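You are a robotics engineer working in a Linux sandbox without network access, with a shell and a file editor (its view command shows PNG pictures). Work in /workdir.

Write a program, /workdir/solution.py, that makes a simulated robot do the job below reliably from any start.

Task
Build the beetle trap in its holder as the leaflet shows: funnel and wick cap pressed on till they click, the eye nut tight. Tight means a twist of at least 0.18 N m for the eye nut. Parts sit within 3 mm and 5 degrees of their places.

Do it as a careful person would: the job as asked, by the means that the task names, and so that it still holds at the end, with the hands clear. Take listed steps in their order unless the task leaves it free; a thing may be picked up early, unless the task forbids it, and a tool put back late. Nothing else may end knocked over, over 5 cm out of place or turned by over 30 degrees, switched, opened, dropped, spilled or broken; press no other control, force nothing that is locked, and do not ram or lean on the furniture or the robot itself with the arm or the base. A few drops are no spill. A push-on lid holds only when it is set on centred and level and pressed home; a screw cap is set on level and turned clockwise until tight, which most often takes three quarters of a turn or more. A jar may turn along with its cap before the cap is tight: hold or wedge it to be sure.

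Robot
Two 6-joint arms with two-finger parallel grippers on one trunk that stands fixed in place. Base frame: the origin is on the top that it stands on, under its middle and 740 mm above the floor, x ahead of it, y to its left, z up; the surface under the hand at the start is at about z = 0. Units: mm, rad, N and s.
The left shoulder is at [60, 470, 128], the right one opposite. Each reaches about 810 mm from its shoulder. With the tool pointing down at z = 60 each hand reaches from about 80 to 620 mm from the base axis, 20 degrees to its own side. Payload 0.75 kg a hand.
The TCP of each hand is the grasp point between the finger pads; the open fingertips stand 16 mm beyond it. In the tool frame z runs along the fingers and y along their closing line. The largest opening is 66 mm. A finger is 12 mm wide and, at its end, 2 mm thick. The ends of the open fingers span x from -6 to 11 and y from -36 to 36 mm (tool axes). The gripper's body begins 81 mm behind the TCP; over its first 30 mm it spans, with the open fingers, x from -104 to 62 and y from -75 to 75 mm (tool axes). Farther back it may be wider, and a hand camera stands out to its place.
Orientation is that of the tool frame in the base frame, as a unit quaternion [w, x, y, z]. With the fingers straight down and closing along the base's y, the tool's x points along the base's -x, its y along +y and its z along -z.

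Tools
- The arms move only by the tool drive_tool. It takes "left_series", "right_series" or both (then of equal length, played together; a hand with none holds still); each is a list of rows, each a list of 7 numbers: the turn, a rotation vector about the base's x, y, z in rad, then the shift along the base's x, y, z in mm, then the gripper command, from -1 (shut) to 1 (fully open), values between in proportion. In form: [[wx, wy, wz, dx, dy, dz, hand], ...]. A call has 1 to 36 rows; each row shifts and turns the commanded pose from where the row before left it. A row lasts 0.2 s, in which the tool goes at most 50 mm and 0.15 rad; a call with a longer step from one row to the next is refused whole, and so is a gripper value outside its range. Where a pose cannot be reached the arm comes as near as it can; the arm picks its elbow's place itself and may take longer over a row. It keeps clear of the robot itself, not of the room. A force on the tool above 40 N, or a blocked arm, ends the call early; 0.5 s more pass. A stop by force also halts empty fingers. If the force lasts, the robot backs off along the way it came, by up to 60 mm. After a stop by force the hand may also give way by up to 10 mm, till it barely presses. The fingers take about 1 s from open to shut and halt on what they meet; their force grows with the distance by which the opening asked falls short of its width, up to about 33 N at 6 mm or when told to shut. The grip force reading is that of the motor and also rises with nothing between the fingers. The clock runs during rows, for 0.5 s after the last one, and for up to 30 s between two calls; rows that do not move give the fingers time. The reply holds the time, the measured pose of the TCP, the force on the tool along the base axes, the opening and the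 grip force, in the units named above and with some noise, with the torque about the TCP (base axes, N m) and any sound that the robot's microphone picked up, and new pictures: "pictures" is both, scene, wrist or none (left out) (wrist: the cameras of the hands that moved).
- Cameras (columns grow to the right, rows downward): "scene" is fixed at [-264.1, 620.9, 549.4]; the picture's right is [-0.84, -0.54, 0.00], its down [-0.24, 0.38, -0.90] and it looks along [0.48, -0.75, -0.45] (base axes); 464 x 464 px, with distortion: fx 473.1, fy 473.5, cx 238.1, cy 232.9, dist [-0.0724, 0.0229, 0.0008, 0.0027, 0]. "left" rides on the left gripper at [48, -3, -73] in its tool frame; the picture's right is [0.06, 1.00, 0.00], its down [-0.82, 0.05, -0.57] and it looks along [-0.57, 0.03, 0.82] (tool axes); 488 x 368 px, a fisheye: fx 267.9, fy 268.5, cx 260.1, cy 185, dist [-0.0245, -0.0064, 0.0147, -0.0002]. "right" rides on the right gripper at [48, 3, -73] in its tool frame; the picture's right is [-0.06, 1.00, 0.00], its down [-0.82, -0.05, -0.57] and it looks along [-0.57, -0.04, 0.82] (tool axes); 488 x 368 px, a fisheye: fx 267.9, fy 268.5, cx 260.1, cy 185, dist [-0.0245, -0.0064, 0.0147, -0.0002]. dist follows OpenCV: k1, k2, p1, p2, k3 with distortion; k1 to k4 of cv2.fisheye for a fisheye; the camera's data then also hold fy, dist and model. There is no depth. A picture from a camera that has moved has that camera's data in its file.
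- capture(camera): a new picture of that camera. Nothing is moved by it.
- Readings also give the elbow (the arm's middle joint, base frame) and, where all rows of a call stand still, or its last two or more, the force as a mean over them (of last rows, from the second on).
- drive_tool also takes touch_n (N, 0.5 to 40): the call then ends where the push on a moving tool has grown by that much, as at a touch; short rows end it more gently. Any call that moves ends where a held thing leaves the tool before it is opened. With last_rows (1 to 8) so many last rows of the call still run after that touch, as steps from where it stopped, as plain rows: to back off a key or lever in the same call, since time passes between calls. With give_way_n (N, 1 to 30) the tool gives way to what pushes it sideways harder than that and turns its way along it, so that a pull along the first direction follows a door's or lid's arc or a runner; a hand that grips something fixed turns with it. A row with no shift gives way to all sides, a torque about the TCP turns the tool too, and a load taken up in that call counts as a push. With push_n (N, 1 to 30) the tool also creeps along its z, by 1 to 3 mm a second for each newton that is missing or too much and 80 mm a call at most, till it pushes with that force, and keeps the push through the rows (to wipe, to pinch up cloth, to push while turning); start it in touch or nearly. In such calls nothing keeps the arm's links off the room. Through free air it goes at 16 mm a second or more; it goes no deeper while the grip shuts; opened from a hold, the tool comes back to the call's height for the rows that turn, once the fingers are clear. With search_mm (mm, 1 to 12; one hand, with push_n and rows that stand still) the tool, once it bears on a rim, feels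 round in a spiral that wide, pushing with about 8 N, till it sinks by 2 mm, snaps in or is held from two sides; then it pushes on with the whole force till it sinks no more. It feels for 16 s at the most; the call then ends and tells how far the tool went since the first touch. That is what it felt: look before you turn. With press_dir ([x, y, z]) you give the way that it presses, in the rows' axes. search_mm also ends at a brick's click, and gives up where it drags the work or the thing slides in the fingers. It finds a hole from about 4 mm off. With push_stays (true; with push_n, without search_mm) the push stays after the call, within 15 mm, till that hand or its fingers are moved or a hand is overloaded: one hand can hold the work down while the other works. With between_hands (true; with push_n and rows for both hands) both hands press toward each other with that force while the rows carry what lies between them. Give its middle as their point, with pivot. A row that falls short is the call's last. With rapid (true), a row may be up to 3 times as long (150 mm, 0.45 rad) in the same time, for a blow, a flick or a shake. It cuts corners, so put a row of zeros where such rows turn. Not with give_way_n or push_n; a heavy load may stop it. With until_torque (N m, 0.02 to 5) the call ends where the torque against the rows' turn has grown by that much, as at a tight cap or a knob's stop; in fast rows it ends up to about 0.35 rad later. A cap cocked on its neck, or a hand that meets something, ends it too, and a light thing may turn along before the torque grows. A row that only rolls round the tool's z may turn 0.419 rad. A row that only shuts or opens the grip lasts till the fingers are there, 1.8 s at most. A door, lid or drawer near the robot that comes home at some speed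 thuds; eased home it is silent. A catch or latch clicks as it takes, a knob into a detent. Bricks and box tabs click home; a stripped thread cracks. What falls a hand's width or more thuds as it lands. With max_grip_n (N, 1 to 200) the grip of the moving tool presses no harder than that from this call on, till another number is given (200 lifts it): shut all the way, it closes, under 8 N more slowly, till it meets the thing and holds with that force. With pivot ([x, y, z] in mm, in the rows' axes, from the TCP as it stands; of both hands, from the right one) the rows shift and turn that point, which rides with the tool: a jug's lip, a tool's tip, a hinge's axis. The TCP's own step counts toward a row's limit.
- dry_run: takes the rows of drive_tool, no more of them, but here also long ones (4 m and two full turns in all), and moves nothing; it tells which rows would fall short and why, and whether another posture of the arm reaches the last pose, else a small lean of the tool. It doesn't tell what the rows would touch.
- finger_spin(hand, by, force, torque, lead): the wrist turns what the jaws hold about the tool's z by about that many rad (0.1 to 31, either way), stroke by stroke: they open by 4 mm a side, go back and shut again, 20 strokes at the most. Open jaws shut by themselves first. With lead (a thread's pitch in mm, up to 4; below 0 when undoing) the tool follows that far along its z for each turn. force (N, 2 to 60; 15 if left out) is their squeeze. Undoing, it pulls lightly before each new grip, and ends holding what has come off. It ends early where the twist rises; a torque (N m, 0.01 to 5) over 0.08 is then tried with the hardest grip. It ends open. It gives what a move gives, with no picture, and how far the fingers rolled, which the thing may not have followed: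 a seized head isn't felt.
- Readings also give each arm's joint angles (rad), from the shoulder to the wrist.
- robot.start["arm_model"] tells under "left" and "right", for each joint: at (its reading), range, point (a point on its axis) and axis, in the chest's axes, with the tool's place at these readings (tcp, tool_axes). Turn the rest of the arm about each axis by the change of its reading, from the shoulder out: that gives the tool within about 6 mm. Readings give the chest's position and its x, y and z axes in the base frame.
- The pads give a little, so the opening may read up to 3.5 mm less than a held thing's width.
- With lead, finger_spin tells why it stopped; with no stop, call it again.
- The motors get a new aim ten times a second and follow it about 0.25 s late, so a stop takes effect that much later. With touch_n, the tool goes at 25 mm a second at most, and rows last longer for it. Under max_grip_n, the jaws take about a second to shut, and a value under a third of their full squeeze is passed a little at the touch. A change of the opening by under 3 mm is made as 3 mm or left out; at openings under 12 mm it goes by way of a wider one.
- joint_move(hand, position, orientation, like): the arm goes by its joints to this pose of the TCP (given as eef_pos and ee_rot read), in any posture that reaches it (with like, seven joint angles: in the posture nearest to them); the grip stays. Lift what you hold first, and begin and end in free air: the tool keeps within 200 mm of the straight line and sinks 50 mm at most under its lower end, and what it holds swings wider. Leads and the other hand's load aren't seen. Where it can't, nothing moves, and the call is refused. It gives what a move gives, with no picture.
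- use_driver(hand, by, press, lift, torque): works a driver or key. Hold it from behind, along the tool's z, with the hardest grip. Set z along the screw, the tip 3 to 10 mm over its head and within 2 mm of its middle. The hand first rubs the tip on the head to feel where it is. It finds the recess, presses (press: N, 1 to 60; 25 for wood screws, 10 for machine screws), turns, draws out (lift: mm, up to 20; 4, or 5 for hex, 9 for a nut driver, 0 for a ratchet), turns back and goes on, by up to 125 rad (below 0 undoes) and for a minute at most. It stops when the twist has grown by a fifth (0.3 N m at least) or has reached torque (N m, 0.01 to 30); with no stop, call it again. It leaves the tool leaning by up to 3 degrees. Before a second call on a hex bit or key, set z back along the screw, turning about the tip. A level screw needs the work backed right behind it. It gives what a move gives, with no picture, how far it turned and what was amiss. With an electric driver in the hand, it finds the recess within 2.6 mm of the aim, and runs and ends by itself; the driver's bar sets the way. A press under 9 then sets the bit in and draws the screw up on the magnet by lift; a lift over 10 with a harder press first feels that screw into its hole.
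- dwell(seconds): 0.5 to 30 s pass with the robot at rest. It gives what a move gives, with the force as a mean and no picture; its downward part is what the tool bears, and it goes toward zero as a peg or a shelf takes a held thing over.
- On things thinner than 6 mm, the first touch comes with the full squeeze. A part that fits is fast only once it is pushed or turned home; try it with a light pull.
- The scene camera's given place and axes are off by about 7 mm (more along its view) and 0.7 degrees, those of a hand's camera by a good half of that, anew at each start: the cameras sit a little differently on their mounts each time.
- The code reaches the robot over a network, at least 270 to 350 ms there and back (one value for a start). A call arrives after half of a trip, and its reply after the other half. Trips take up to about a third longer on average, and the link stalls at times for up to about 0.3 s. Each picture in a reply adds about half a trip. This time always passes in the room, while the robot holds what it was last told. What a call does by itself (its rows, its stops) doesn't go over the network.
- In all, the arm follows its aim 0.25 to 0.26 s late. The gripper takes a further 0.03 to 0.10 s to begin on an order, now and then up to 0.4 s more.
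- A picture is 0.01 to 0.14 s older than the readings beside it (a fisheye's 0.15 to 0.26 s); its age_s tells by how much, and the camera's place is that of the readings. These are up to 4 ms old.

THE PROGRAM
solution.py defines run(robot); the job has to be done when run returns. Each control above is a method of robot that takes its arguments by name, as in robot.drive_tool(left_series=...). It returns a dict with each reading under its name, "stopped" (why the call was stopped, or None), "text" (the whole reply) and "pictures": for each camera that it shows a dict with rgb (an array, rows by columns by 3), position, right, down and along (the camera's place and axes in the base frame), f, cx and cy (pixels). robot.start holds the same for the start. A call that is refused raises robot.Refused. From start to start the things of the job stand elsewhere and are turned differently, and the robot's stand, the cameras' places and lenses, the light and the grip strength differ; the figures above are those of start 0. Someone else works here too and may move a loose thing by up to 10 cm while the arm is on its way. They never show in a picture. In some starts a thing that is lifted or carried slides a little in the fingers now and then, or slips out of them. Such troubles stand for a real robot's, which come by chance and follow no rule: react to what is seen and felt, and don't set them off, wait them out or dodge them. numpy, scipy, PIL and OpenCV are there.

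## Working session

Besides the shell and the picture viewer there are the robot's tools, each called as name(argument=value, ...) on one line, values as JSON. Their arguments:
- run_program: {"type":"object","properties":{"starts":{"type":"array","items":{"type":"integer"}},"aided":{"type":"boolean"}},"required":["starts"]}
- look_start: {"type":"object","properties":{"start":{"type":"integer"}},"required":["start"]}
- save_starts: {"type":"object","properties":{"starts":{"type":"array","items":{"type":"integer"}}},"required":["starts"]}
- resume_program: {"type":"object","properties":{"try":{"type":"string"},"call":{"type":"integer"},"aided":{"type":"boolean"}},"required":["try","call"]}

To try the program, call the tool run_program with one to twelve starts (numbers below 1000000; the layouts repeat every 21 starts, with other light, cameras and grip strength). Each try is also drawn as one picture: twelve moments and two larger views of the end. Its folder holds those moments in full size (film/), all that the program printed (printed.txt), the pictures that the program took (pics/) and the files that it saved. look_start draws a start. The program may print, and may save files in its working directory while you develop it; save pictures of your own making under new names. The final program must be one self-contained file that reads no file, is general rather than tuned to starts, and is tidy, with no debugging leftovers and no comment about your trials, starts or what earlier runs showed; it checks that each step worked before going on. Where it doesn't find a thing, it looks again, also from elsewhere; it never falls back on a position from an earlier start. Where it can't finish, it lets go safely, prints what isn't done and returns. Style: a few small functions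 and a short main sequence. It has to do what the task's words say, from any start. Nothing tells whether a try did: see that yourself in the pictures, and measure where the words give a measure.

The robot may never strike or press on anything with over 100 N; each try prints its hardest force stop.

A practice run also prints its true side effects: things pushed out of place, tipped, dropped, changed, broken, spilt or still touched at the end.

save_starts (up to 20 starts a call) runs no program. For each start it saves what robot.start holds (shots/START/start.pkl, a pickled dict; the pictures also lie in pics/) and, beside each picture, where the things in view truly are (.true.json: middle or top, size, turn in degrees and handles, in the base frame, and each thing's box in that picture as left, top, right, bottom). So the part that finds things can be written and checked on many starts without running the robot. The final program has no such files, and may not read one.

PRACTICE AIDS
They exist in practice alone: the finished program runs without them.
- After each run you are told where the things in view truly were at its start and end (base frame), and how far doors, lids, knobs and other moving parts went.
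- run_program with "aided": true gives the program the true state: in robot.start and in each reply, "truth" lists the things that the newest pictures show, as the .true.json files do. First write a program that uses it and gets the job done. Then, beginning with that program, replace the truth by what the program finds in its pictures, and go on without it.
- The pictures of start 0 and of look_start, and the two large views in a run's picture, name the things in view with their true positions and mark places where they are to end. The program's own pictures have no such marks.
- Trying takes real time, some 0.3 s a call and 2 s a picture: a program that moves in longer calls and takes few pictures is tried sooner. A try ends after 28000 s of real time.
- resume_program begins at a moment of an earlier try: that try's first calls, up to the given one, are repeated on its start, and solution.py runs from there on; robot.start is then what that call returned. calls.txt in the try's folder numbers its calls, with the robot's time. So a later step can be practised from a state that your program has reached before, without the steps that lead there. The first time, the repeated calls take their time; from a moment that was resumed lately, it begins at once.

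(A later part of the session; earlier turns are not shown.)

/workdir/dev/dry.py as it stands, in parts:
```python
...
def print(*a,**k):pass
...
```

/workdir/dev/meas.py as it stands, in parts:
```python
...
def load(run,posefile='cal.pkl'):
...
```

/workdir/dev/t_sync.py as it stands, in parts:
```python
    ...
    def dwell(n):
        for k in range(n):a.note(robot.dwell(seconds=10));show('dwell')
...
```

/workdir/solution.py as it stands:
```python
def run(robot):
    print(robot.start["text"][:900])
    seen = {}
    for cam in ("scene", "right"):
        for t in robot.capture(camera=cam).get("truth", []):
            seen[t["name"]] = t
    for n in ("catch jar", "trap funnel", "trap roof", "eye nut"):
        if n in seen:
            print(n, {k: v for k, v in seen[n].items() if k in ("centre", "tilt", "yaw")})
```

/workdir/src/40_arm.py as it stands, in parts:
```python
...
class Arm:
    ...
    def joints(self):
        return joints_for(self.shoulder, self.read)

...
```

resume_program(try="064_start213", call=456, aided=true)

```text
start 213: the program ran to its end; ended at 1329 s after 2 calls; force stops 0; side effects: bt eye is still touched; picture: runs/066_start213/film.png
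truly, at the start (base frame, mm): catch jar middle [138.0, 282.0, 38.0], turned 58.0 degrees; drain strainer middle [403.0, 235.0, 29.0], turned 92.0 degrees; trap fin middle [308.0, 230.0, 70.0], turned -3.0 degrees; trap fin middle [306.0, 185.0, 70.0], turned -3.0 degrees; trap fin middle [304.0, 140.0, 70.0], turned -3.0 degrees; trap fin middle [302.0, 95.0, 70.0], turned -3.0 degrees; trap roof middle [288.0, -394.0, 12.0], turned 100.0 degrees; lure vial middle [372.0, 0.0, 30.0], turned -58.0 degrees; trap funnel middle [152.0, -46.0, 77.0], turned 151.0 degrees; eye nut middle [408.0, -200.0, 8.0], turned 133.0 degrees; wick cap middle [152.0, -349.0, 10.0], turned 2.0 degrees; fin rack middle [281.0, 163.0, 22.0], turned -93.0 degrees; trap leaflet middle [576.0, 77.0, 133.0], turned -91.0 degrees
truly, at the end (base frame, mm): catch jar middle [290.0, -39.0, 45.0], turned 0.0 degrees; drain strainer middle [290.0, -40.0, 41.0], turned -90.0 degrees; trap fin middle [291.0, -77.0, 179.0], turned -90.0 degrees; trap fin middle [251.0, -38.0, 179.0], turned 180.0 degrees; trap fin middle [291.0, 1.0, 179.0], turned 90.0 degrees; trap fin middle [331.0, -39.0, 179.0], turned 0.0 degrees; trap roof middle [292.0, -38.0, 247.0], turned -90.0 degrees; lure vial middle [372.0, 0.0, 30.0], turned -58.0 degrees; trap funnel middle [291.0, -38.0, 174.0], turned 180.0 degrees; eye nut middle [291.0, -38.0, 288.0], turned -174.0 degrees; wick cap middle [152.0, -349.0, 10.0], turned 2.0 degrees; fin rack middle [281.0, 163.0, 22.0], turned -93.0 degrees; trap leaflet middle [576.0, 77.0, 133.0], turned -91.0 degrees
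t: 1327.5
left_eef_pos: [236.0, 468.1, 276.6]
left_ee_rot: [0.088, 0.002, 0.996, 0.002]
left_wrist_force: [2.3, 0.4, -3.9]
left_mean force: [1.65, -0.1, -4.15]
left_torque: [0.07, -0.23, 0.02]
left_grip_width: 66.0
left_gripper_force: 0.0
left_joint angles: [0.017, -0.703, 0.0, 2.012, -0.007, 1.658, 0.012]
left_elbow: [-87.9, 473.2, 394.9]
right_eef_pos: [291.0, -41.8, 300.0]
right_ee_rot: [-0.052, 0.998, 0.029, 0.037]
right_wrist_force: [-1.6, -5.9, 5.8]
right_mean force: [-1.09, -2.95, 4.26]
right_torque: [-0.4, 0.05, 0.1]
right_grip_width: 12.2
right_gripper_force: 33.2
right_joint angles: [1.082, 0.48, 0.0, 0.637, -0.012, 1.895, -2.124]
right_elbow: [150.1, -300.9, 367.0]
right joints allow a turn about the tool's z of: [5.061, -0.873]
chest position: [-0.0, 0.1, 127.9]
chest axes: [[1.0, 0.0, 0.0001], [0.0, 1.0, 0.0], [-0.0001, 0.0, 1.0]]
catch jar {'centre': [290.0, -39.0, 45.0], 'yaw': 0.0, 'tilt': 0}
trap funnel {'centre': [291.0, -38.0, 174.0], 'yaw': 180.0, 'tilt': 0}
trap roof {'centre': [292.0, -38.0, 247.0], 'yaw': -90.0, 'tilt': 0}
eye nut {'centre': [291.0, -38.0, 288.0], 'yaw': -174.0, 'tilt': 0}
```

resume_program(try="064_start213", call=497, aided=true)

```text
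start 213: the program ran to its end; ended at 1464 s after 2 calls; force stops 0; side effects: bt eye is still touched; picture: runs/067_start213/film.png
truly, at the start (base frame, mm): catch jar middle [138.0, 282.0, 38.0], turned 58.0 degrees; drain strainer middle [403.0, 235.0, 29.0], turned 92.0 degrees; trap fin middle [308.0, 230.0, 70.0], turned -3.0 degrees; trap fin middle [306.0, 185.0, 70.0], turned -3.0 degrees; trap fin middle [304.0, 140.0, 70.0], turned -3.0 degrees; trap fin middle [302.0, 95.0, 70.0], turned -3.0 degrees; trap roof middle [288.0, -394.0, 12.0], turned 100.0 degrees; lure vial middle [372.0, 0.0, 30.0], turned -58.0 degrees; trap funnel middle [152.0, -46.0, 77.0], turned 151.0 degrees; eye nut middle [408.0, -200.0, 8.0], turned 133.0 degrees; wick cap middle [152.0, -349.0, 10.0], turned 2.0 degrees; fin rack middle [281.0, 163.0, 22.0], turned -93.0 degrees; trap leaflet middle [576.0, 77.0, 133.0], turned -91.0 degrees
truly, at the end (base frame, mm): catch jar middle [290.0, -39.0, 46.0], turned 0.0 degrees; trap fin middle [250.0, -37.0, 180.0], turned -180.0 degrees; trap fin middle [289.0, 2.0, 180.0], turned 90.0 degrees; trap fin middle [329.0, -37.0, 181.0], turned 0.0 degrees; trap roof middle [290.0, -36.0, 249.0], turned -91.0 degrees; lure vial middle [372.0, 0.0, 30.0], turned -58.0 degrees; trap funnel middle [289.0, -37.0, 176.0], turned -180.0 degrees; eye nut middle [289.0, -36.0, 287.0], turned 14.0 degrees; wick cap middle [152.0, -349.0, 10.0], turned 2.0 degrees; fin rack middle [281.0, 163.0, 22.0], turned -93.0 degrees; trap leaflet middle [576.0, 77.0, 133.0], turned -91.0 degrees
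t: 1462.7
left_eef_pos: [236.1, 468.0, 276.9]
left_ee_rot: [0.088, 0.002, 0.996, 0.002]
left_wrist_force: [2.5, 0.4, -3.3]
left_mean force: [1.79, -0.1, -3.51]
left_torque: [0.07, -0.21, 0.01]
left_grip_width: 66.0
left_gripper_force: 0.0
left_joint angles: [0.017, -0.703, 0.0, 2.011, -0.007, 1.658, 0.012]
left_elbow: [-87.9, 473.2, 394.9]
right_eef_pos: [289.4, -36.8, 296.8]
right_ee_rot: [-0.053, 0.996, 0.067, 0.038]
right_wrist_force: [0.3, -0.9, 0.6]
right_mean force: [1.25, 2.24, 2.35]
right_torque: [0.06, 0.01, 0.06]
right_grip_width: 18.4
right_gripper_force: 33.2
right_joint angles: [1.087, 0.49, 0.0, 0.634, -0.01, 1.887, -2.19]
right_elbow: [150.1, -297.9, 365.0]
right joints allow a turn about the tool's z of: [5.236, -0.873]
chest position: [-0.0, 0.1, 127.9]
chest axes: [[1.0, 0.0, 0.0], [0.0, 1.0, 0.0], [0.0, 0.0, 1.0]]
catch jar {'centre': [290.0, -39.0, 46.0], 'yaw': 0.0, 'tilt': 1}
trap funnel {'centre': [289.0, -37.0, 176.0], 'yaw': -180.0, 'tilt': 1}
trap roof {'centre': [290.0, -36.0, 249.0], 'yaw': -91.0, 'tilt': 1}
eye nut {'centre': [289.0, -36.0, 287.0], 'yaw': 14.0, 'tilt': 1}
```

```bash
cd /workdir; python - <<'E'
import glob,re,numpy as np
np.set_printoptions(precision=1,suppress=True,linewidth=200)
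A=[];first=[];T=[];N=[]
for f in sorted(glob.glob('runs/0[456]*_start*/dbg.txt')):
    G=[];
    for l in open(f):
        m=re.match(r'c\d+ grip ([\d.]+) \[(.*?)\] \S+ \[(.*?)\]',l)
        if m:G.append([float(m[1]),*map(float,m[2].split()),*map(float,m[3].split())])
        m=re.match(r'c\d+ twist ([-\d.]+) \[(.*?)\] \S+ \[(.*?)\]',l)
        if m:T.append([float(m[1]),*map(float,m[2].split()),*map(float,m[3].split())])
    if G:A+=G;first.append(G[0]);N.append(len(G))
A=np.array(A);first=np.array(first);T=np.array(T)
print(len(A),np.bincount(N))
for X in (A,first,T):print(np.percentile(X,[0,1,10,50,90,99,100],axis=0))
print(A[(A[:,0]>8.7)|(A[:,0]<1.2)])
E
```

```text
571 [ 0  0  0  0  0  0  0  0  0 55  3  2  2]
[[  2.5  -3.3  -3.3 -17.9  -2.3  -1.2  -0.4 -11.3 -19.3 -10.6]
 [  2.6  -2.1  -2.   -6.8  -0.9  -0.5  -0.3  -8.9 -16.4  -7.5]
 [  2.7  -1.2  -1.2  -2.   -0.3  -0.3  -0.1  -5.1  -8.6  -1.9]
 [  3.4  -0.2  -0.2   0.7   0.1   0.    0.2  -0.4  -0.3   0.5]
 [  5.5   0.7   0.8   2.6   0.4   0.2   0.4   5.2   8.5   8. ]
 [ 18.4   1.7   2.2   4.8   0.6   0.8   0.6   9.9  17.   16. ]
 [ 18.6   3.4   3.8   8.1   1.    1.4   0.8  11.4  19.8  19.3]]
[[  4.6  -2.   -1.8  -3.5  -0.8  -0.5  -0.3  -8.5 -16.2  -5.9]
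 [  4.7  -1.6  -1.6  -3.2  -0.6  -0.4  -0.2  -8.1 -15.7  -5. ]
 [  4.9  -1.1  -1.   -1.6  -0.3  -0.2  -0.2  -1.7  -2.3  -0.2]
 [  5.2  -0.2   0.1  -0.2   0.1   0.    0.    4.4   7.2   4. ]
 [  5.9   0.4   0.5   0.8   0.2   0.2   0.2   7.6  11.5   9. ]
 [  8.6   1.6   1.7   1.6   0.4   0.5   0.3   9.3  14.4  19.2]
 [ 12.6   2.1   1.8   1.7   0.5   0.6   0.3   9.9  15.1  19.3]]
[[  0.8  -4.  -12.9  -7.4  -9.4 -20.9 -18.3]
 [  1.1  -2.9  -4.2  -4.3  -8.7 -18.4 -15.5]
 [ 12.3  -1.5  -2.   -1.   -5.9  -9.9  -6.9]
 [177.4   0.2  -0.2   0.7   0.3   0.    0.3]
 [177.8   2.1   1.1   2.5   6.1   8.5  10.8]
 [178.1   5.5   2.1   5.9   9.2  15.9  18.9]
 [178.3  10.2   2.6   7.4  11.1  18.2  21. ]]
[[ 18.6  -1.1   1.9  -6.8  -0.5   0.5   0.5   2.4   4.6   2.1]
 [ 18.6  -0.8   1.7  -8.6  -0.6   0.7   0.4  -2.3  -4.5  -1. ]
 [ 18.6   1.8   3.8 -17.9  -1.7   0.8   0.2   2.4   4.3   0.9]
 [ 12.6  -2.   -0.8  -3.5  -0.8   0.6   0.2  -7.2 -10.   -1.1]
 [ 12.9  -0.2   1.   -5.8  -0.4   0.5   0.3   6.9  16.8  14.7]
 [ 18.2   0.2   1.6  -6.8  -0.5   0.2  -0.1  -1.7  -2.9  -3.1]
 [ 13.    0.7   1.6  -6.1  -0.9   0.2   0.3   6.8  12.2  16.4]
 [ 18.2   2.5   3.7 -13.9  -1.4   0.8   0.1   3.3   6.   -0.3]
 [ 18.5   1.2   1.2  -6.9  -0.7   0.3  -0.1  -0.5  -0.4   0.1]
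 [ 18.5   0.9   2.4 -11.4  -0.3   1.4   0.4   7.6  14.4   8.7]
 [ 18.3   1.7   0.4  -6.5  -0.3   0.6  -0.1   2.5   3.1   1. ]
 [ 18.5   1.7   2.9 -12.9  -2.3   1.4  -0.2  10.9  19.8  12.6]
 [ 18.4   1.1   2.3  -5.4  -0.4   0.2   0.2   3.6   7.2   0.2]]
```

```bash
cd /workdir; python - <<'E'
import glob,re,pickle,numpy as np
for f in sorted(glob.glob('runs/0[456]*_start*/dbg.txt')):
    L=open(f).read()
    W=[float(m) for m in re.findall(r'c\d+ grip ([\d.]+) \[',L)]
    try:h=open(f.replace('dbg.txt','truth.pkl'),'rb')
    except: continue
    Z=[]
    while 1:
        try:n,tr,_=pickle.load(h)
        except EOFError:break
        z=[t['centre'][2] for t in tr if t['name']=='trap roof']
        if z and 240<z[0]<256:Z.append(int(z[0])-247)
    if W and (max(W)>8.7 or max(Z[-8:])>0):print(f,W,Z)
E
```

```text
runs/040_start31/dbg.txt [6.1, 18.6, 5.7, 18.6, 3.0, 3.4, 6.1, 6.1, 3.0, 2.7, 18.6, 5.7] [0, 0, 0, 0, 0, 0, 0, 0, 0, 0, 0, 0, 0, 0, 0, 0, 0, 0, 0, 0, 0, 0, 0, 0, 0, 0, 0, 0, 0, 0, 0, 0, 0, 0, 0, 0, 0, 0, 0, 0, 0, 0, 0, 0, 0, 0, 0, 0, 0, 0, 0, 0]
runs/041_start49/dbg.txt [12.6, 5.9, 3.0, 3.0, 5.9, 12.9, 5.5, 3.0, 3.0, 3.0, 3.0] [0, 0, 0, 0, 0, 0, 0, 0, 0, 0, 0, 0, 0, 0, 0, 0, 0, 0, 0, 0, 0, 0, 0, 0, 0, 0, 0, 0, 0, 0, 0, 0, 0, 0, 0, 0, 0, 0, 0]
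runs/046_start118/dbg.txt [5.4, 2.6, 2.6, 5.1, 18.2, 5.4, 2.9, 2.9, 2.9, 2.9] [0, 0, 0, 0, 0, 0, 0, 0, 0, 0, 0, 0, 0, 0, 0, 0, 0, 0, 0, 0, 0, 0, 0, 0, 0, 0, 0, 0, 0, 0, 0, 0]
runs/046_start136/dbg.txt [6.0, 5.8, 5.5, 6.0, 13.0, 6.2, 3.0, 3.0, 6.0, 5.8] [0, 0, 0, 0, 0, 0, 0, 0, 0, 0, 0, 0, 0, 0, 0, 0, 0, 0, 0, 0, 0, 0, 0, 0, 0, 0, 0, 0, 0, 0, 0, 0, 0, 0, 0, 0, 0, 0, 0, 0, 0, 0, 0, 0, 0, 0, 0, 0, 0, 0, 0, 0, 0]
runs/046_start157/dbg.txt [5.0, 18.2, 18.5, 5.2, 3.1, 3.1, 5.6, 5.6, 5.6, 5.4, 5.2] [0, 0, 0, 0, 0, 0, 0, 0, 0, 0, 0, 0, 0, 0, 0, 0, 0, 0, 0, 0, 0, 0, 0, 0, 0, 0, 0, 0, 0, 0, 0, 0, 0, 0, 0, 0, 0, 0, 0, 0, 0, 0, 0, 0, 0, 0, 0, 0, 0]
runs/050_start63/dbg.txt [5.1, 5.2, 2.7, 2.7, 5.2, 18.5, 18.3, 2.6, 18.5, 5.5, 3.4, 5.1] [0, 0, 0, 0, 0, 0, 0, 0, 0, 0, 0, 0, 0, 0, 0, 0, 0, 0, 0, 0, 0, 0, 0, 0, 0, 0, 0, 0, 0, 0, 0, 0, 0, 0, 0]
runs/050_start73/dbg.txt [6.0, 18.4, 5.6, 2.8, 3.2, 3.2, 5.2, 5.6, 5.6, 3.2] [0, 0, 0, 0, 0, 0, 0, 0, 0, 0, 0, 0, 0, 0, 0, 0, 0, 0, 0, 0, 0, 0, 0, 0, 0, 0, 0, 0, 0, 0, 0, 0, 0, 0, 0, 0, 0, 0, 0, 0, 0, 0, 0, 0, 0, 0, 0, 0, 0, 0, 0, 0, 0, 0, 0, 0, 0, 0, 0, 0, 0, 0, 0, 0, 0, 0, 0, 0, 0]
```

```bash
cd /workdir; grep -E "^c[0-9]+ (grip [0-9]|twist|eye|STOP|SOUND)" runs/050_start63/dbg.txt | tail -42 | head -36 | cut -c1-120; python - <<'E'
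import numpy as np,re
np.set_printoptions(precision=1,suppress=True,linewidth=200)
L=[l for l in open('/workdir/runs/050_start63/dbg.txt') if re.match(r'c\d+ grip 18',l)]
c=int(L[0].split()[0][1:])
for r in np.loadtxt('/workdir/runs/050_start63/joints.txt'):
    if c-14<r[0]<c+14:
        q0,g0,h0,g,h,q=r[5:].reshape(6,6)
        print(int(r[0]),int(r[3]),(q0-g0)*1e3,(g-g0)*1e3,h,(q-g)*1e3)
E
```

```text
c146 SOUND heard: snap
c408 eye [0.0 -0.1 -0.3 -0.0 0.0 0.0]
c411 grip 5.10 [1.3 1.7 0.8 0.2 -0.2 0.2] 0.04 [8.9 15.1 19.1]
c412 twist 177.74 [2.5 0.1 1.8] 0.12 [8.9 15.2 17.7] 5.10
c415 eye [0.1 -0.2 -0.9 -0.0 -0.2 -176.8]
c417 grip 5.20 [1.0 -0.3 0.1 0.2 -0.1 -0.0] 0.05 [1.8 1.6 0.6]
c418 twist 177.41 [1.0 -0.1 1.0] 0.04 [8.9 14.6 19.1] 4.90
c421 eye [0.0 -0.0 -1.5 -0.0 -0.0 5.0]
c423 grip 2.70 [0.0 -1.0 2.4 0.1 -0.2 0.3] 0.02 [-2.8 -6.0 0.4]
c424 twist 177.27 [2.6 -1.0 0.9] -0.02 [8.3 13.9 19.4] 2.90
c427 eye [0.1 0.1 -2.0 0.0 0.2 -171.2]
c429 grip 2.70 [0.3 0.1 1.2 0.1 -0.1 0.1] -0.03 [6.6 11.0 16.4]
c430 twist 176.91 [2.9 -0.8 0.5] 0.09 [8.9 13.5 19.6] 2.90
c433 eye [0.2 -0.1 -2.2 -0.1 -0.0 11.7]
c435 grip 5.20 [0.4 0.0 -2.5 -0.5 0.0 0.5] 0.04 [-9.9 -18.5 -10.6]
c436 twist 177.83 [0.5 0.7 -1.3] 0.08 [8.3 14.6 19.1] 4.90
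c439 eye [0.2 -0.0 -2.6 -0.0 -0.1 -165.2]
c441 grip 18.50 [0.9 2.4 -11.4 -0.3 1.4 0.4] -0.02 [7.6 14.4 8.7]
c444 eye [-0.0 0.0 -2.9 0.1 -0.0 -164.1]
c446 grip 18.30 [1.7 0.4 -6.5 -0.3 0.6 -0.1] 0.02 [2.5 3.1 1.0]
c449 eye [-0.1 -0.0 -3.1 0.0 -0.1 -163.6]
c451 grip 2.60 [0.9 -0.0 0.6 0.5 -0.0 0.1] -0.02 [9.9 16.9 11.1]
c452 STOPPED stopped in row 29 (right hand): the torque grew by the amount asked; the commanded pose is now the measured
c452 twist 138.28 [9.0 -10.1 3.0] 0.00 [4.3 9.3 5.8] 2.90
c453 twist 12.06 [9.8 -12.9 2.3] 0.19 [-1.7 -7.1 -5.3] 2.90
c456 eye [0.0 -0.2 -3.0 -0.0 -0.0 45.7]
c458 grip 18.50 [1.7 2.9 -12.9 -2.3 1.4 -0.2] 0.03 [10.9 19.8 12.6]
c461 eye [-0.1 -0.0 -2.8 0.0 -0.0 44.9]
c463 grip 5.50 [0.3 1.5 -5.1 -1.2 0.9 0.4] 0.02 [8.3 15.2 7.3]
c464 twist 177.79 [0.8 1.3 -6.0] 0.06 [8.6 14.7 8.4] 5.50
c467 eye [-0.2 0.1 -2.9 -0.0 0.0 -131.4]
c469 grip 3.40 [-1.2 -0.8 4.2 -0.3 0.1 0.0] 0.03 [8.2 13.0 14.3]
c470 twist 177.21 [0.9 -2.2 0.3] 0.08 [7.5 11.6 11.8] 3.20
c473 eye [-0.1 0.0 -3.2 0.0 0.0 50.7]
c475 grip 5.10 [-0.7 -1.5 6.5 -0.3 0.0 0.0] -0.05 [5.3 10.7 14.6]
c476 STOPPED stopped in row 15 (right hand): the torque grew by the amount asked; the commanded pose is now the measured
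428 1 [ 0.1 -0.8 -1.7 -1.3  1.1  0.8] [  0.3  -0.3   3.6   1.3  -1.9 -17.5] [-0.  0. -0.  0.  0. -1.] [ 0.4 -2.6 -1.3 -4.  -1.7 -1.4]
430 35 [ 0.   2.  -7.7 -1.   3.1 -2.4] [   0.    0.    0.    0.    0. 3105.] [-0.  0. -0.  0.  0.  1.] [ -7.9 -17.1  28.9   4.9 -27.9 -19.7]
432 29 [ -6.3 -17.   34.3  13.9 -31.4  -4.8] [    0.      0.      0.      0.      0.  -3159.2] [-0.  0. -0.  0.  0. -1.] [-0.6  1.3 -1.  -1.7 -1.3 -3.2]
434 1 [-0.3  0.6 -0.5 -0.8 -0.7 -1.6] [ 0.6 -0.6  0.4  0.8  0.7  9.3] [-0.  0. -0.  0.  0. -1.] [ -0.    4.   -2.9  -3.4  -0.9 -10.7]
436 35 [  0.4   3.8   2.1  -2.7   1.5 -10.1] [   0.    0.    0.    0.    0. 3105.] [-0.  0. -0.  0.  0.  1.] [ -4.8 -14.3  30.5  11.7 -27.2 -11.4]
438 29 [ -4.7 -13.7  30.9  12.9 -26.6 -10.8] [    0.      0.      0.      0.      0.  -3143.1] [-0.  0. -0.  0.  0. -1.] [ 1.2 12.   3.2 -1.2 -4.8 -1.2]
440 29 [ 0.6  6.   1.6 -0.6 -2.4 -0.6] [  -1.4   -5.5   -2.4    0.6    2.8 3130.2] [-0.   0.  -0.   0.   0.  -0.3] [ -7.1   2.5  36.8  21.4 -23.3 -10.4]
443 1 [ -8.4   0.9  39.8  21.1 -24.7  -6.6] [0. 0. 0. 0. 0. 0.] [-0.   0.  -0.   0.   0.  -0.3] [ -8.4   0.9  39.8  21.1 -24.7  -6.6]
445 1 [ -4.2   0.5  19.9  10.6 -12.4  -3.3] [  4.2  -3.5 -13.7 -10.5  -0.6  -0.9] [-0.   0.  -0.   0.   0.  -0.3] [ -5.7   1.   30.4   8.4 -14.2  -2.3]
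448 1 [ -5.9   0.7  21.6   7.8 -12.4  -0.7] [0. 0. 0. 0. 0. 0.] [-0.   0.  -0.   0.   0.  -0.3] [ -5.9   0.7  21.6   7.8 -12.4  -0.7]
450 1 [-2.9  0.4 10.8  3.9 -6.2 -0.4] [  3.    4.3 -19.2  -3.9   9.9  -7.1] [-0.   0.  -0.   0.   0.  -0.3] [-4.9 -4.3 14.9  9.1 -9.1  4.2]
452 29 [ -3.5  -6.2   9.1   4.8 -10.4  -3.1] [  -6.8  -18.5   20.9  -49.2    0.1 2410.3] [-0.  0. -0.  0.  0.  1.] [0. 0. 0. 0. 0. 0.]
453 8 [0. 0. 0. 0. 0. 0.] [  0.   0.   0.   0.   0. 225.] [-0.  0. -0.  0.  0.  1.] [  0.8  -1.2   4.2 -12.8   7.9 -14.5]
```

```bash
cd /workdir; cat > dev/probe_truth.py <<'E'
import re
def show(robot):
    seen = {}
    for cam in ("right",):
        for t in robot.capture(camera=cam).get("truth", []):
            seen[t["name"]] = t
    print([(n, seen[n]["centre"], seen[n]["tilt"]) for n in ("catch jar", "trap funnel", "trap roof", "eye nut") if n in seen])
def run(robot):
    print([l for l in robot.start["text"].split("\n") if not re.match("left|chest", l)])
    show(robot)
    for k in range(3):
        r = robot.dwell(seconds=1.5)
        print(r["right_eef_pos"], re.findall(".*heard.*", r["text"]))
        show(robot)
E
cp dev/probe_truth.py solution.py; cat src/30_kinematics.py
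```

```text
# ---------------------------------------------------------------- the arms' geometry

UPPER_ARM, FOREARM, HAND = np.array([59.5, 0., 300.]), 300., 200.
LOWEST = np.array([-2.95, -1.7, .3, -2.95, .2, -2.95])
HIGHEST = np.array([2.95, 1.18, 3.05, 2.95, 2.13, 2.95])
FLANGE = about(Y_AXIS, 90)


def links(shoulder, q):
    """Poses of the upper arm, the forearm, the wrist and the tool."""
    upper = shift(*shoulder) @ turn([0, 0, q[0]]) @ turn([0, q[1], 0])
    fore = upper @ shift(*UPPER_ARM) @ turn([0, q[2] - np.pi / 2, 0])
    wrist = fore @ shift(FOREARM) @ turn([q[3], 0, 0]) @ turn([0, q[4], 0])
    return upper, fore, wrist, wrist @ turn([q[5], 0, 0]) @ shift(HAND) @ FLANGE


def joints_for(shoulder, tool):
    """Elbow-up joint angles for a tool pose; the arm is stretched towards it if it is too far."""
    w = tool[:3, 3] - HAND * tool[:3, 2] - shoulder
    a, d = np.linalg.norm(UPPER_ARM), np.linalg.norm(w)
    heading, rise = np.arctan2(w[1], w[0]), np.arctan2(w[2], np.hypot(w[0], w[1]))
    up = rise + np.arccos(np.clip((a * a + d * d - FOREARM ** 2) / (2 * a * d), -1, 1))
    out = rise - np.arccos(np.clip((FOREARM ** 2 + d * d - a * a) / (2 * FOREARM * d), -1, 1))
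    lean = np.arctan2(UPPER_ARM[2], UPPER_ARM[0]) - up
    M = turn([0, out, 0]) @ turn([0, 0, -heading]) @ tool @ FLANGE.T
    return np.array([heading, lean, np.pi / 2 - lean - out, np.arctan2(M[1, 0], -M[2, 0]),
                     np.arccos(np.clip(M[0, 0], -1, 1)), np.arctan2(M[0, 1], M[0, 2])])


def read_pose(reply, side):
    T = shift(*reply[side + "_eef_pos"])
    T[:3, :3] = Rotation.from_quat(np.roll(reply[side + "_ee_rot"], -1)).as_matrix()
    return T


def camera_pose(picture):
    return frame(picture["right"], picture["along"], picture["position"])
```

resume_program(try="064_start213", call=457, aided=true)

```text
start 213: the program ran to its end; ended at 1339 s after 7 calls; force stops 0; side effects: bt eye is still touched; picture: runs/068_start213/film.png
truly, at the start (base frame, mm): catch jar middle [138.0, 282.0, 38.0], turned 58.0 degrees; drain strainer middle [403.0, 235.0, 29.0], turned 92.0 degrees; trap fin middle [308.0, 230.0, 70.0], turned -3.0 degrees; trap fin middle [306.0, 185.0, 70.0], turned -3.0 degrees; trap fin middle [304.0, 140.0, 70.0], turned -3.0 degrees; trap fin middle [302.0, 95.0, 70.0], turned -3.0 degrees; trap roof middle [288.0, -394.0, 12.0], turned 100.0 degrees; lure vial middle [372.0, 0.0, 30.0], turned -58.0 degrees; trap funnel middle [152.0, -46.0, 77.0], turned 151.0 degrees; eye nut middle [408.0, -200.0, 8.0], turned 133.0 degrees; wick cap middle [152.0, -349.0, 10.0], turned 2.0 degrees; fin rack middle [281.0, 163.0, 22.0], turned -93.0 degrees; trap leaflet middle [576.0, 77.0, 133.0], turned -91.0 degrees
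truly, at the end (base frame, mm): catch jar middle [291.0, -41.0, 47.0], turned 0.0 degrees; trap fin middle [252.0, -52.0, 181.0], turned 180.0 degrees; trap fin middle [291.0, -13.0, 184.0], turned 90.0 degrees; trap fin middle [331.0, -53.0, 181.0], turned 0.0 degrees; trap roof middle [292.0, -58.0, 248.0], turned -90.0 degrees; lure vial middle [372.0, 0.0, 30.0], turned -58.0 degrees; trap funnel middle [291.0, -51.0, 176.0], turned 180.0 degrees; eye nut middle [292.0, -62.0, 290.0], turned -174.0 degrees; wick cap middle [152.0, -349.0, 10.0], turned 2.0 degrees; fin rack middle [281.0, 163.0, 22.0], turned -93.0 degrees; trap leaflet middle [576.0, 77.0, 133.0], turned -91.0 degrees
['t: 1330.5', 'right_eef_pos: [288.0, -39.7, 303.6]', 'right_ee_rot: [-0.06, 0.997, 0.031, 0.038]', 'right_wrist_force: [-2.7, -4.3, 6.1]', 'right_mean force: [-1.6, -1.29, 7.38]', 'right_torque: [-0.1, -0.09, 0.05]', 'right_grip_width: 65.3', 'right_gripper_force: 0.1', 'right_joint angles: [1.086, 0.473, 0.0, 0.637, -0.007, 1.888, -2.121]', 'right_elbow: [148.1, -301.9, 368.0]', "right joints allow a turn about the tool's z of: [5.061, -0.873]", 'heard: pop']
[('catch jar', [291.0, -41.0, 47.0], 3), ('trap funnel', [291.0, -51.0, 176.0], 5), ('trap roof', [292.0, -58.0, 248.0], 5), ('eye nut', [292.0, -62.0, 290.0], 5)]
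[288.0, -39.7, 303.6] []
[('catch jar', [291.0, -41.0, 47.0], 3), ('trap funnel', [291.0, -51.0, 176.0], 5), ('trap roof', [292.0, -58.0, 248.0], 5), ('eye nut', [292.0, -62.0, 290.0], 5)]
[288.0, -39.7, 303.6] []
[('catch jar', [291.0, -41.0, 47.0], 3), ('trap funnel', [291.0, -51.0, 176.0], 5), ('trap roof', [292.0, -58.0, 248.0], 5), ('eye nut', [292.0, -62.0, 290.0], 5)]
[288.0, -39.7, 303.6] []
[('catch jar', [291.0, -41.0, 47.0], 3), ('trap funnel', [291.0, -51.0, 176.0], 5), ('trap roof', [292.0, -58.0, 248.0], 5), ('eye nut', [292.0, -62.0, 290.0], 5)]
```

```bash
cd /workdir; cat runs/*/dbg.txt | grep SOUND | sed 's/^c[0-9]* //' | sort | uniq -c; grep -l "SOUND.*pop" runs/*/dbg.txt; python - <<'E'
import numpy as np,re,glob
np.set_printoptions(precision=0,suppress=True,linewidth=200)
for f in sorted(glob.glob('/workdir/runs/0[56]*_start*/joints.txt'))[::2]:
    J=np.loadtxt(f,ndmin=2);out=[];stops=0
    for r in J:
        if len(r)<41:continue
        q0,g0,h0,g,h,q=r[5:].reshape(6,6)
        stops+=r[2]==0
        if abs(g-g0)[:5].max()<1e-4 and g[5]-g0[5]<-2.8: out.append((stops,((q0-g0)-(q-g))[:5]*1e3,g))
    if out:print(f[14:27],out[0][2]*57.3,*[(int(s),np.median([o[1] for o in out if o[0]==s],0)) for s in {o[0] for o in out}])
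E
```

```text
      2 SOUND heard: pop
      1 SOUND heard: pop, pop
      1 SOUND heard: pop, thud
    143 SOUND heard: snap
     13 SOUND heard: thud
      2 SOUND heard: thud, thud
      1 SOUND heard: thud, thud, thud, thud
runs/033_start29/dbg.txt
runs/037_start23/dbg.txt
runs/037_start28/dbg.txt
runs/041_start29/dbg.txt
050_start46/j [  56.   12.   61.   -2.  109. -158.] (0, array([-1.,  0., -0.,  5., -2.])) (2, array([  3., -26.,  45.,   3., -53.]))
050_start64/j [ 65.  16.  55.   1. 110. -90.] (0, array([  3.,  -0.,   4., -10., -11.]))
050_start70/j [  64.   28.   36.   -5.  106. -151.] (0, array([ -3.,  -6.,  15.,  19., -15.])) (1, array([  13.,  -62.,  133.,  -24., -105.])) (3, array([   0.,  -79.,  167.,    2., -126.]))
050_start72/j [  55.   11.   62.    1.  108. -161.] (0, array([-7.,  1., -4., 17.,  3.])) (2, array([  4., -22.,  37.,  -6., -45.]))
050_start74/j [  69.    1.   75.   -2.  104. -148.] (3, array([ 2.,  1.,  1., -3.,  0.])) (5, array([ -2., -16.,  23.,   3., -43.]))
063_start101/ [  57.   12.   61.   -4.  108. -159.] (0, array([ 3.,  0., -1., -5.,  6.])) (2, array([  5., -27.,  49.,  -0., -59.]))
063_start129/ [  62.   28.   35.   -1.  109. -147.] (0, array([ -5.,  -8.,  16.,  17., -12.])) (2, array([   1.,  -66.,  135.,    4., -106.]))
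063_start153/ [  54.   12.   60.    0.  109. -159.] (0, array([ 2., -0.,  1., -3.,  9.])) (2, array([  0., -23.,  41.,   6., -46.]))
```

```bash
cd /workdir; python - <<'E'
import numpy as np,re,glob
np.set_printoptions(precision=0,suppress=True,linewidth=200)
for f in sorted(glob.glob('/workdir/runs/0[56]*_start*/joints.txt')):
    J=np.loadtxt(f,ndmin=2);out=[[],[]];stops=0
    for r in J:
        if len(r)<41 or r[1]==0:continue
        q0,g0,h0,g,h,q=r[5:].reshape(6,6)
        stops+=r[2]==0
        if abs(g-g0)[:3].max()>.6 and r[2]: out[int(stops>0)].append((q-g)*1e3)
    if out[1]:print(f[14:27],*[(len(o),np.median(o,0)) for o in out])
E
grep -n "afresh\|joint_move" src/*.py; for r in 033_start29 037_start23 037_start28 041_start29; do echo $r; grep -B3 -A1 "SOUND.*pop" runs/$r/dbg.txt | cut -c1-130; done
```

```text
050_start46/j (23, array([-4.,  4., -3.,  1.,  5., -3.])) (21, array([ -2.,  -5., -20.,  -4.,  18.,  -4.]))
050_start63/j (29, array([-4.,  1.,  3.,  0.,  1.,  1.])) (3, array([-41.,  -5., -29.,  26.,  27., -36.]))
050_start64/j (30, array([-1.,  1.,  0.,  2.,  3.,  3.])) (5, array([ -3.,  -7., -20.,  -2.,  25., -15.]))
050_start65/j (20, array([-1.,  3., -1., -1.,  2.,  2.])) (4, array([ -2., -13.,  -9.,  -4.,  21.,   5.]))
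050_start70/j (33, array([-0.,  2.,  3.,  1., -1.,  3.])) (3, array([-14.,  -4., -26.,  26.,  40., -19.]))
050_start71/j (27, array([ 1.,  3.,  3., -1., -0.,  1.])) (4, array([-11., -14.,  -3.,   6.,  17., -19.]))
050_start72/j (33, array([-3.,  5., -3.,  1.,  3., -1.])) (4, array([  6.,  -4., -19.,  -6.,  25.,  -2.]))
050_start73/j (43, array([-0.,  2.,  2.,  0., -1.,  2.])) (9, array([ -1.,   8., -31.,   2.,  36., -12.]))
050_start74/j (30, array([ 0.,  3.,  4., -1., -1.,  6.])) (7, array([-7., -2., -5., 10., 11., -4.]))
050_start75/j (25, array([ 3.,  4.,  0., -1., -0.,  1.])) (15, array([  6.,  -0., -12.,  -6.,  19.,   1.]))
050_start77/j (27, array([ 0.,  2., -0.,  2.,  4.,  1.])) (4, array([ -5.,  -4., -15.,  10.,  18., -17.]))
063_start101/ (28, array([-1.,  4.,  1., -3.,  0.,  3.])) (10, array([ -9.,  -3., -19.,  14.,  19., -24.]))
063_start1053 (33, array([-1.,  1.,  5.,  1., -1.,  4.])) (4, array([  1.,  -2., -26., -21.,  26.,   2.]))
063_start129/ (38, array([ 0.,  5., -0.,  0., -2.,  3.])) (5, array([-23.,  -0., -29.,  18.,  27.,  -4.]))
063_start135/ (23, array([ 1., -0.,  5., -0., -1., -1.])) (4, array([ -0.,  -6., -19.,  -9.,  18.,   5.]))
063_start153/ (25, array([ 1.,  2., -2., -1.,  5.,  2.])) (16, array([ -3.,  -2., -16.,  -5.,  20.,  -7.]))
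063_start207/ (24, array([ 2.,  2.,  1., -0.,  3., -1.])) (4, array([ 19.,   7., -20., -16.,  35.,   6.]))
src/40_arm.py:35:        self.start_afresh()
src/40_arm.py:47:    def start_afresh(self):
src/40_arm.py:93:    def rows_through(self, path, moving, afresh):
src/40_arm.py:98:            extra *= np.exp(-afresh * effort(self.goal, q) / 150)
src/40_arm.py:105:    def play(self, path, rest=1, moving=True, afresh=False, **options):
src/40_arm.py:108:        afresh lets the corrections that earlier moves have added to the aim fade on the way.
src/40_arm.py:110:        rows = self.rows_through(path, moving, afresh) + [np.zeros(6)] * rest
src/60_planning.py:142:    if not arm.play(path, afresh=True):
src/60_planning.py:146:        arm.start_afresh()
033_start29
c498 take [50.1 -8.8 33.9 -2.6 0.2 -0.3]
c499 grip nut 0.00 20.00 25.30
c501 TROUBLE the hand missed the nut
c503 SOUND heard: pop
c504 SOUND heard: thud
037_start23
c571 TROUBLE the right arm finds no free way
c572 STOPPED stopped in row 6 (right hand): the force on the tool changed by as much as was asked; the commanded pose now lies on 
c574 TROUBLE the cap was let go
c598 SOUND heard: pop, thud
c628 KEEP 56
037_start28
c476 follow [0.0 0.0 1.0] [10.8 -0.5 21.2 1.8 -2.4 -0.5]
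c477 press 4 [10.4 -0.7 22.2 2.1 -2.5 -0.3] [9.1 10.8 25.1]
c478 relaxed [10.9 -1.1 22.3 2.2 -2.6 -0.4] [2.0 1.0 4.7]
c480 SOUND heard: pop
c483 EVENT funnel truly off by [171.1 62.4 -95.2] tilt 53
041_start29

c992 over table cap right [155.5 -331.0 0.0]
c994 STOPPED stopped in row 25 (right hand): the force on the tool passed its limit at 59 N (the readings are from after the stop)
c994 SOUND heard: pop, pop
c995 STOPPED stopped in row 5 (right hand): the force on the tool changed by as much as was asked; the commanded pose now lies on 
```

```bash
cd /workdir; grep -l "begin(" dev/*.py | xargs ls -t | head -5; cat $(grep -l "begin(" dev/*.py | grep -v h.py | xargs ls -t | head -1); sed -n 1,40p src/60_planning.py; sed -n 128,160p src/60_planning.py; grep CHECKPOINT runs/063_start129/dbg.txt
```

```text
dev/res3.py
dev/res2.py
dev/res.py
dev/h.py
dev/y1.py
def run(robot):
    """resume after a slip: ck.txt = checkpoint, call, part"""
    try:
        ck,call,name=open('/workdir/dev/ck.txt').read().split();live=robot.start
        arms,things=begin(robot,ck);steps=leaflet_steps(things);_N[0]=int(call)
        for a in arms:
            a.note(live);a.start_afresh();a.aim=a.joints if a.side=='right' else a.aim
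        part=named(things,name);part.last_pose,part.pose=arms[1].pose@DOWN,None
        part.grips=[g for g in part.grips if g.width!=29]
        for step in steps:
            if not step.part.joined:
                persist(arms,steps,functools.partial(step.make,arms));CHECKPOINT(arms,step.part.name.replace(' ',''))
                if step.part is part:break
    except Exception:DBG(traceback.format_exc())


# ---------------------------------------------------------------- reach and clearance

LONGEST, NEAREST = 596., 95.  # the wrist from the shoulder, and ahead of its upright axis
DOWN = about(Y_AXIS, 180)
PARKED = np.array([0, -40, 115, 0, 95, 0]) * DEG


class NoWay(Trouble):
    """No free way was found, and nothing has moved."""


def ease(q):
    """How far (mm, roughly) a posture is from the arm's limits; below zero it is beyond them."""
    out, _, up = links(np.zeros(3), np.r_[0, q[1:]])[2][:3, 3]
    return min(LONGEST - np.hypot(out, up), out - NEAREST, 150 * min(*(q - LOWEST), *(HIGHEST - q), 2.2 - abs(q[3])))


@functools.lru_cache(64)
def hand_points(width):
    """Points on the hand, each with the room that it wants beyond the fingers' own."""
    fingers = [carry(finger.pose, finger.shape.cloud) for finger in fingers_at(np.eye(4), width)]
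    points = np.concatenate([PALM.cloud, *fingers])
    return points, 5 * ramp(points[:, 2], -20, -100)


def off_foot(q, width):
    """The robot keeps the hand some 10 mm from a column round the arm's foot; this is the room that is left."""
    hand = hand_points(round(width))[0]
    x, y, z = carry(links((0, 0, 128), q)[3], hand[hand[:, 0] > -45]).T
    return min(np.hypot(np.maximum(np.hypot(x, y) - radius, 0), np.maximum(z - top, 0)).min() / 2 - 2.5
               for radius, top in ((105, 76), (70, 170)))


class Space:
    """What an arm has to keep clear of. A lost part may stand anywhere, so the hand does not sink to its height."""

    def __init__(self, arm, without=(), alone=False, extra=()):
        lowest = carry(arm.pose, hand_points(round(arm.width))[0])[:, 2].min() - 20
        raise NoWay(f"the {self.arm.side} arm finds no free way")

    def grow(self, tree, via):
        """Lengthen one of the tree's ways to the posture, if that can be done."""
        for way in sorted(tree, key=lambda way: effort(way[-1], via))[:2]:
            if self.passable(way[-1], via):
                tree.append(way + [via])
                return tree[-1]


def travel(arm, end):
    arm.goal = arm.joints
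    stops = [arm.joints, *Route(arm, end).stops()]
    path = [q for a, b in itertools.pairwise(stops) for q in swing(a, b, 22. if arm.load else 32.) + [b]]
    if not arm.play(path, afresh=True):
        raise Trouble(f"the {arm.side} arm was stopped on its way")
    if apart(arm.pose, arm.tool_at(arm.aim - arm.lead(end)))[0] > 16:
        DBG("RESYNC", gap(arm.tool_at(end), arm.pose))
        arm.start_afresh()
        arm.play(swing(arm.goal, end))


def park(arm):
    if effort(arm.joints, PARKED) > 60:
        try:
            travel(arm, PARKED)
        except NoWay:
            travel(arm.other, PARKED)
            travel(arm, PARKED)


# ---------------------------------------------------------------- choosing where to look from

c56 CHECKPOINT found t=145 real=226 cpu=36
c88 CHECKPOINT jar t=260 real=448 cpu=86
c227 CHECKPOINT strainer t=586 real=826 cpu=133
c261 CHECKPOINT funnel t=684 real=935 cpu=139
c329 CHECKPOINT fin1 t=879 real=1189 cpu=153
c362 CHECKPOINT fin2 t=977 real=1305 cpu=159
c396 CHECKPOINT fin3 t=1068 real=1425 cpu=167
c441 CHECKPOINT fin4 t=1190 real=1588 cpu=180
c476 CHECKPOINT roof t=1278 real=1703 cpu=186
c590 CHECKPOINT nut t=1679 real=2353 cpu=240
c626 CHECKPOINT vial t=1819 real=2539 cpu=272
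c656 CHECKPOINT cap t=1914 real=2674 cpu=294
```

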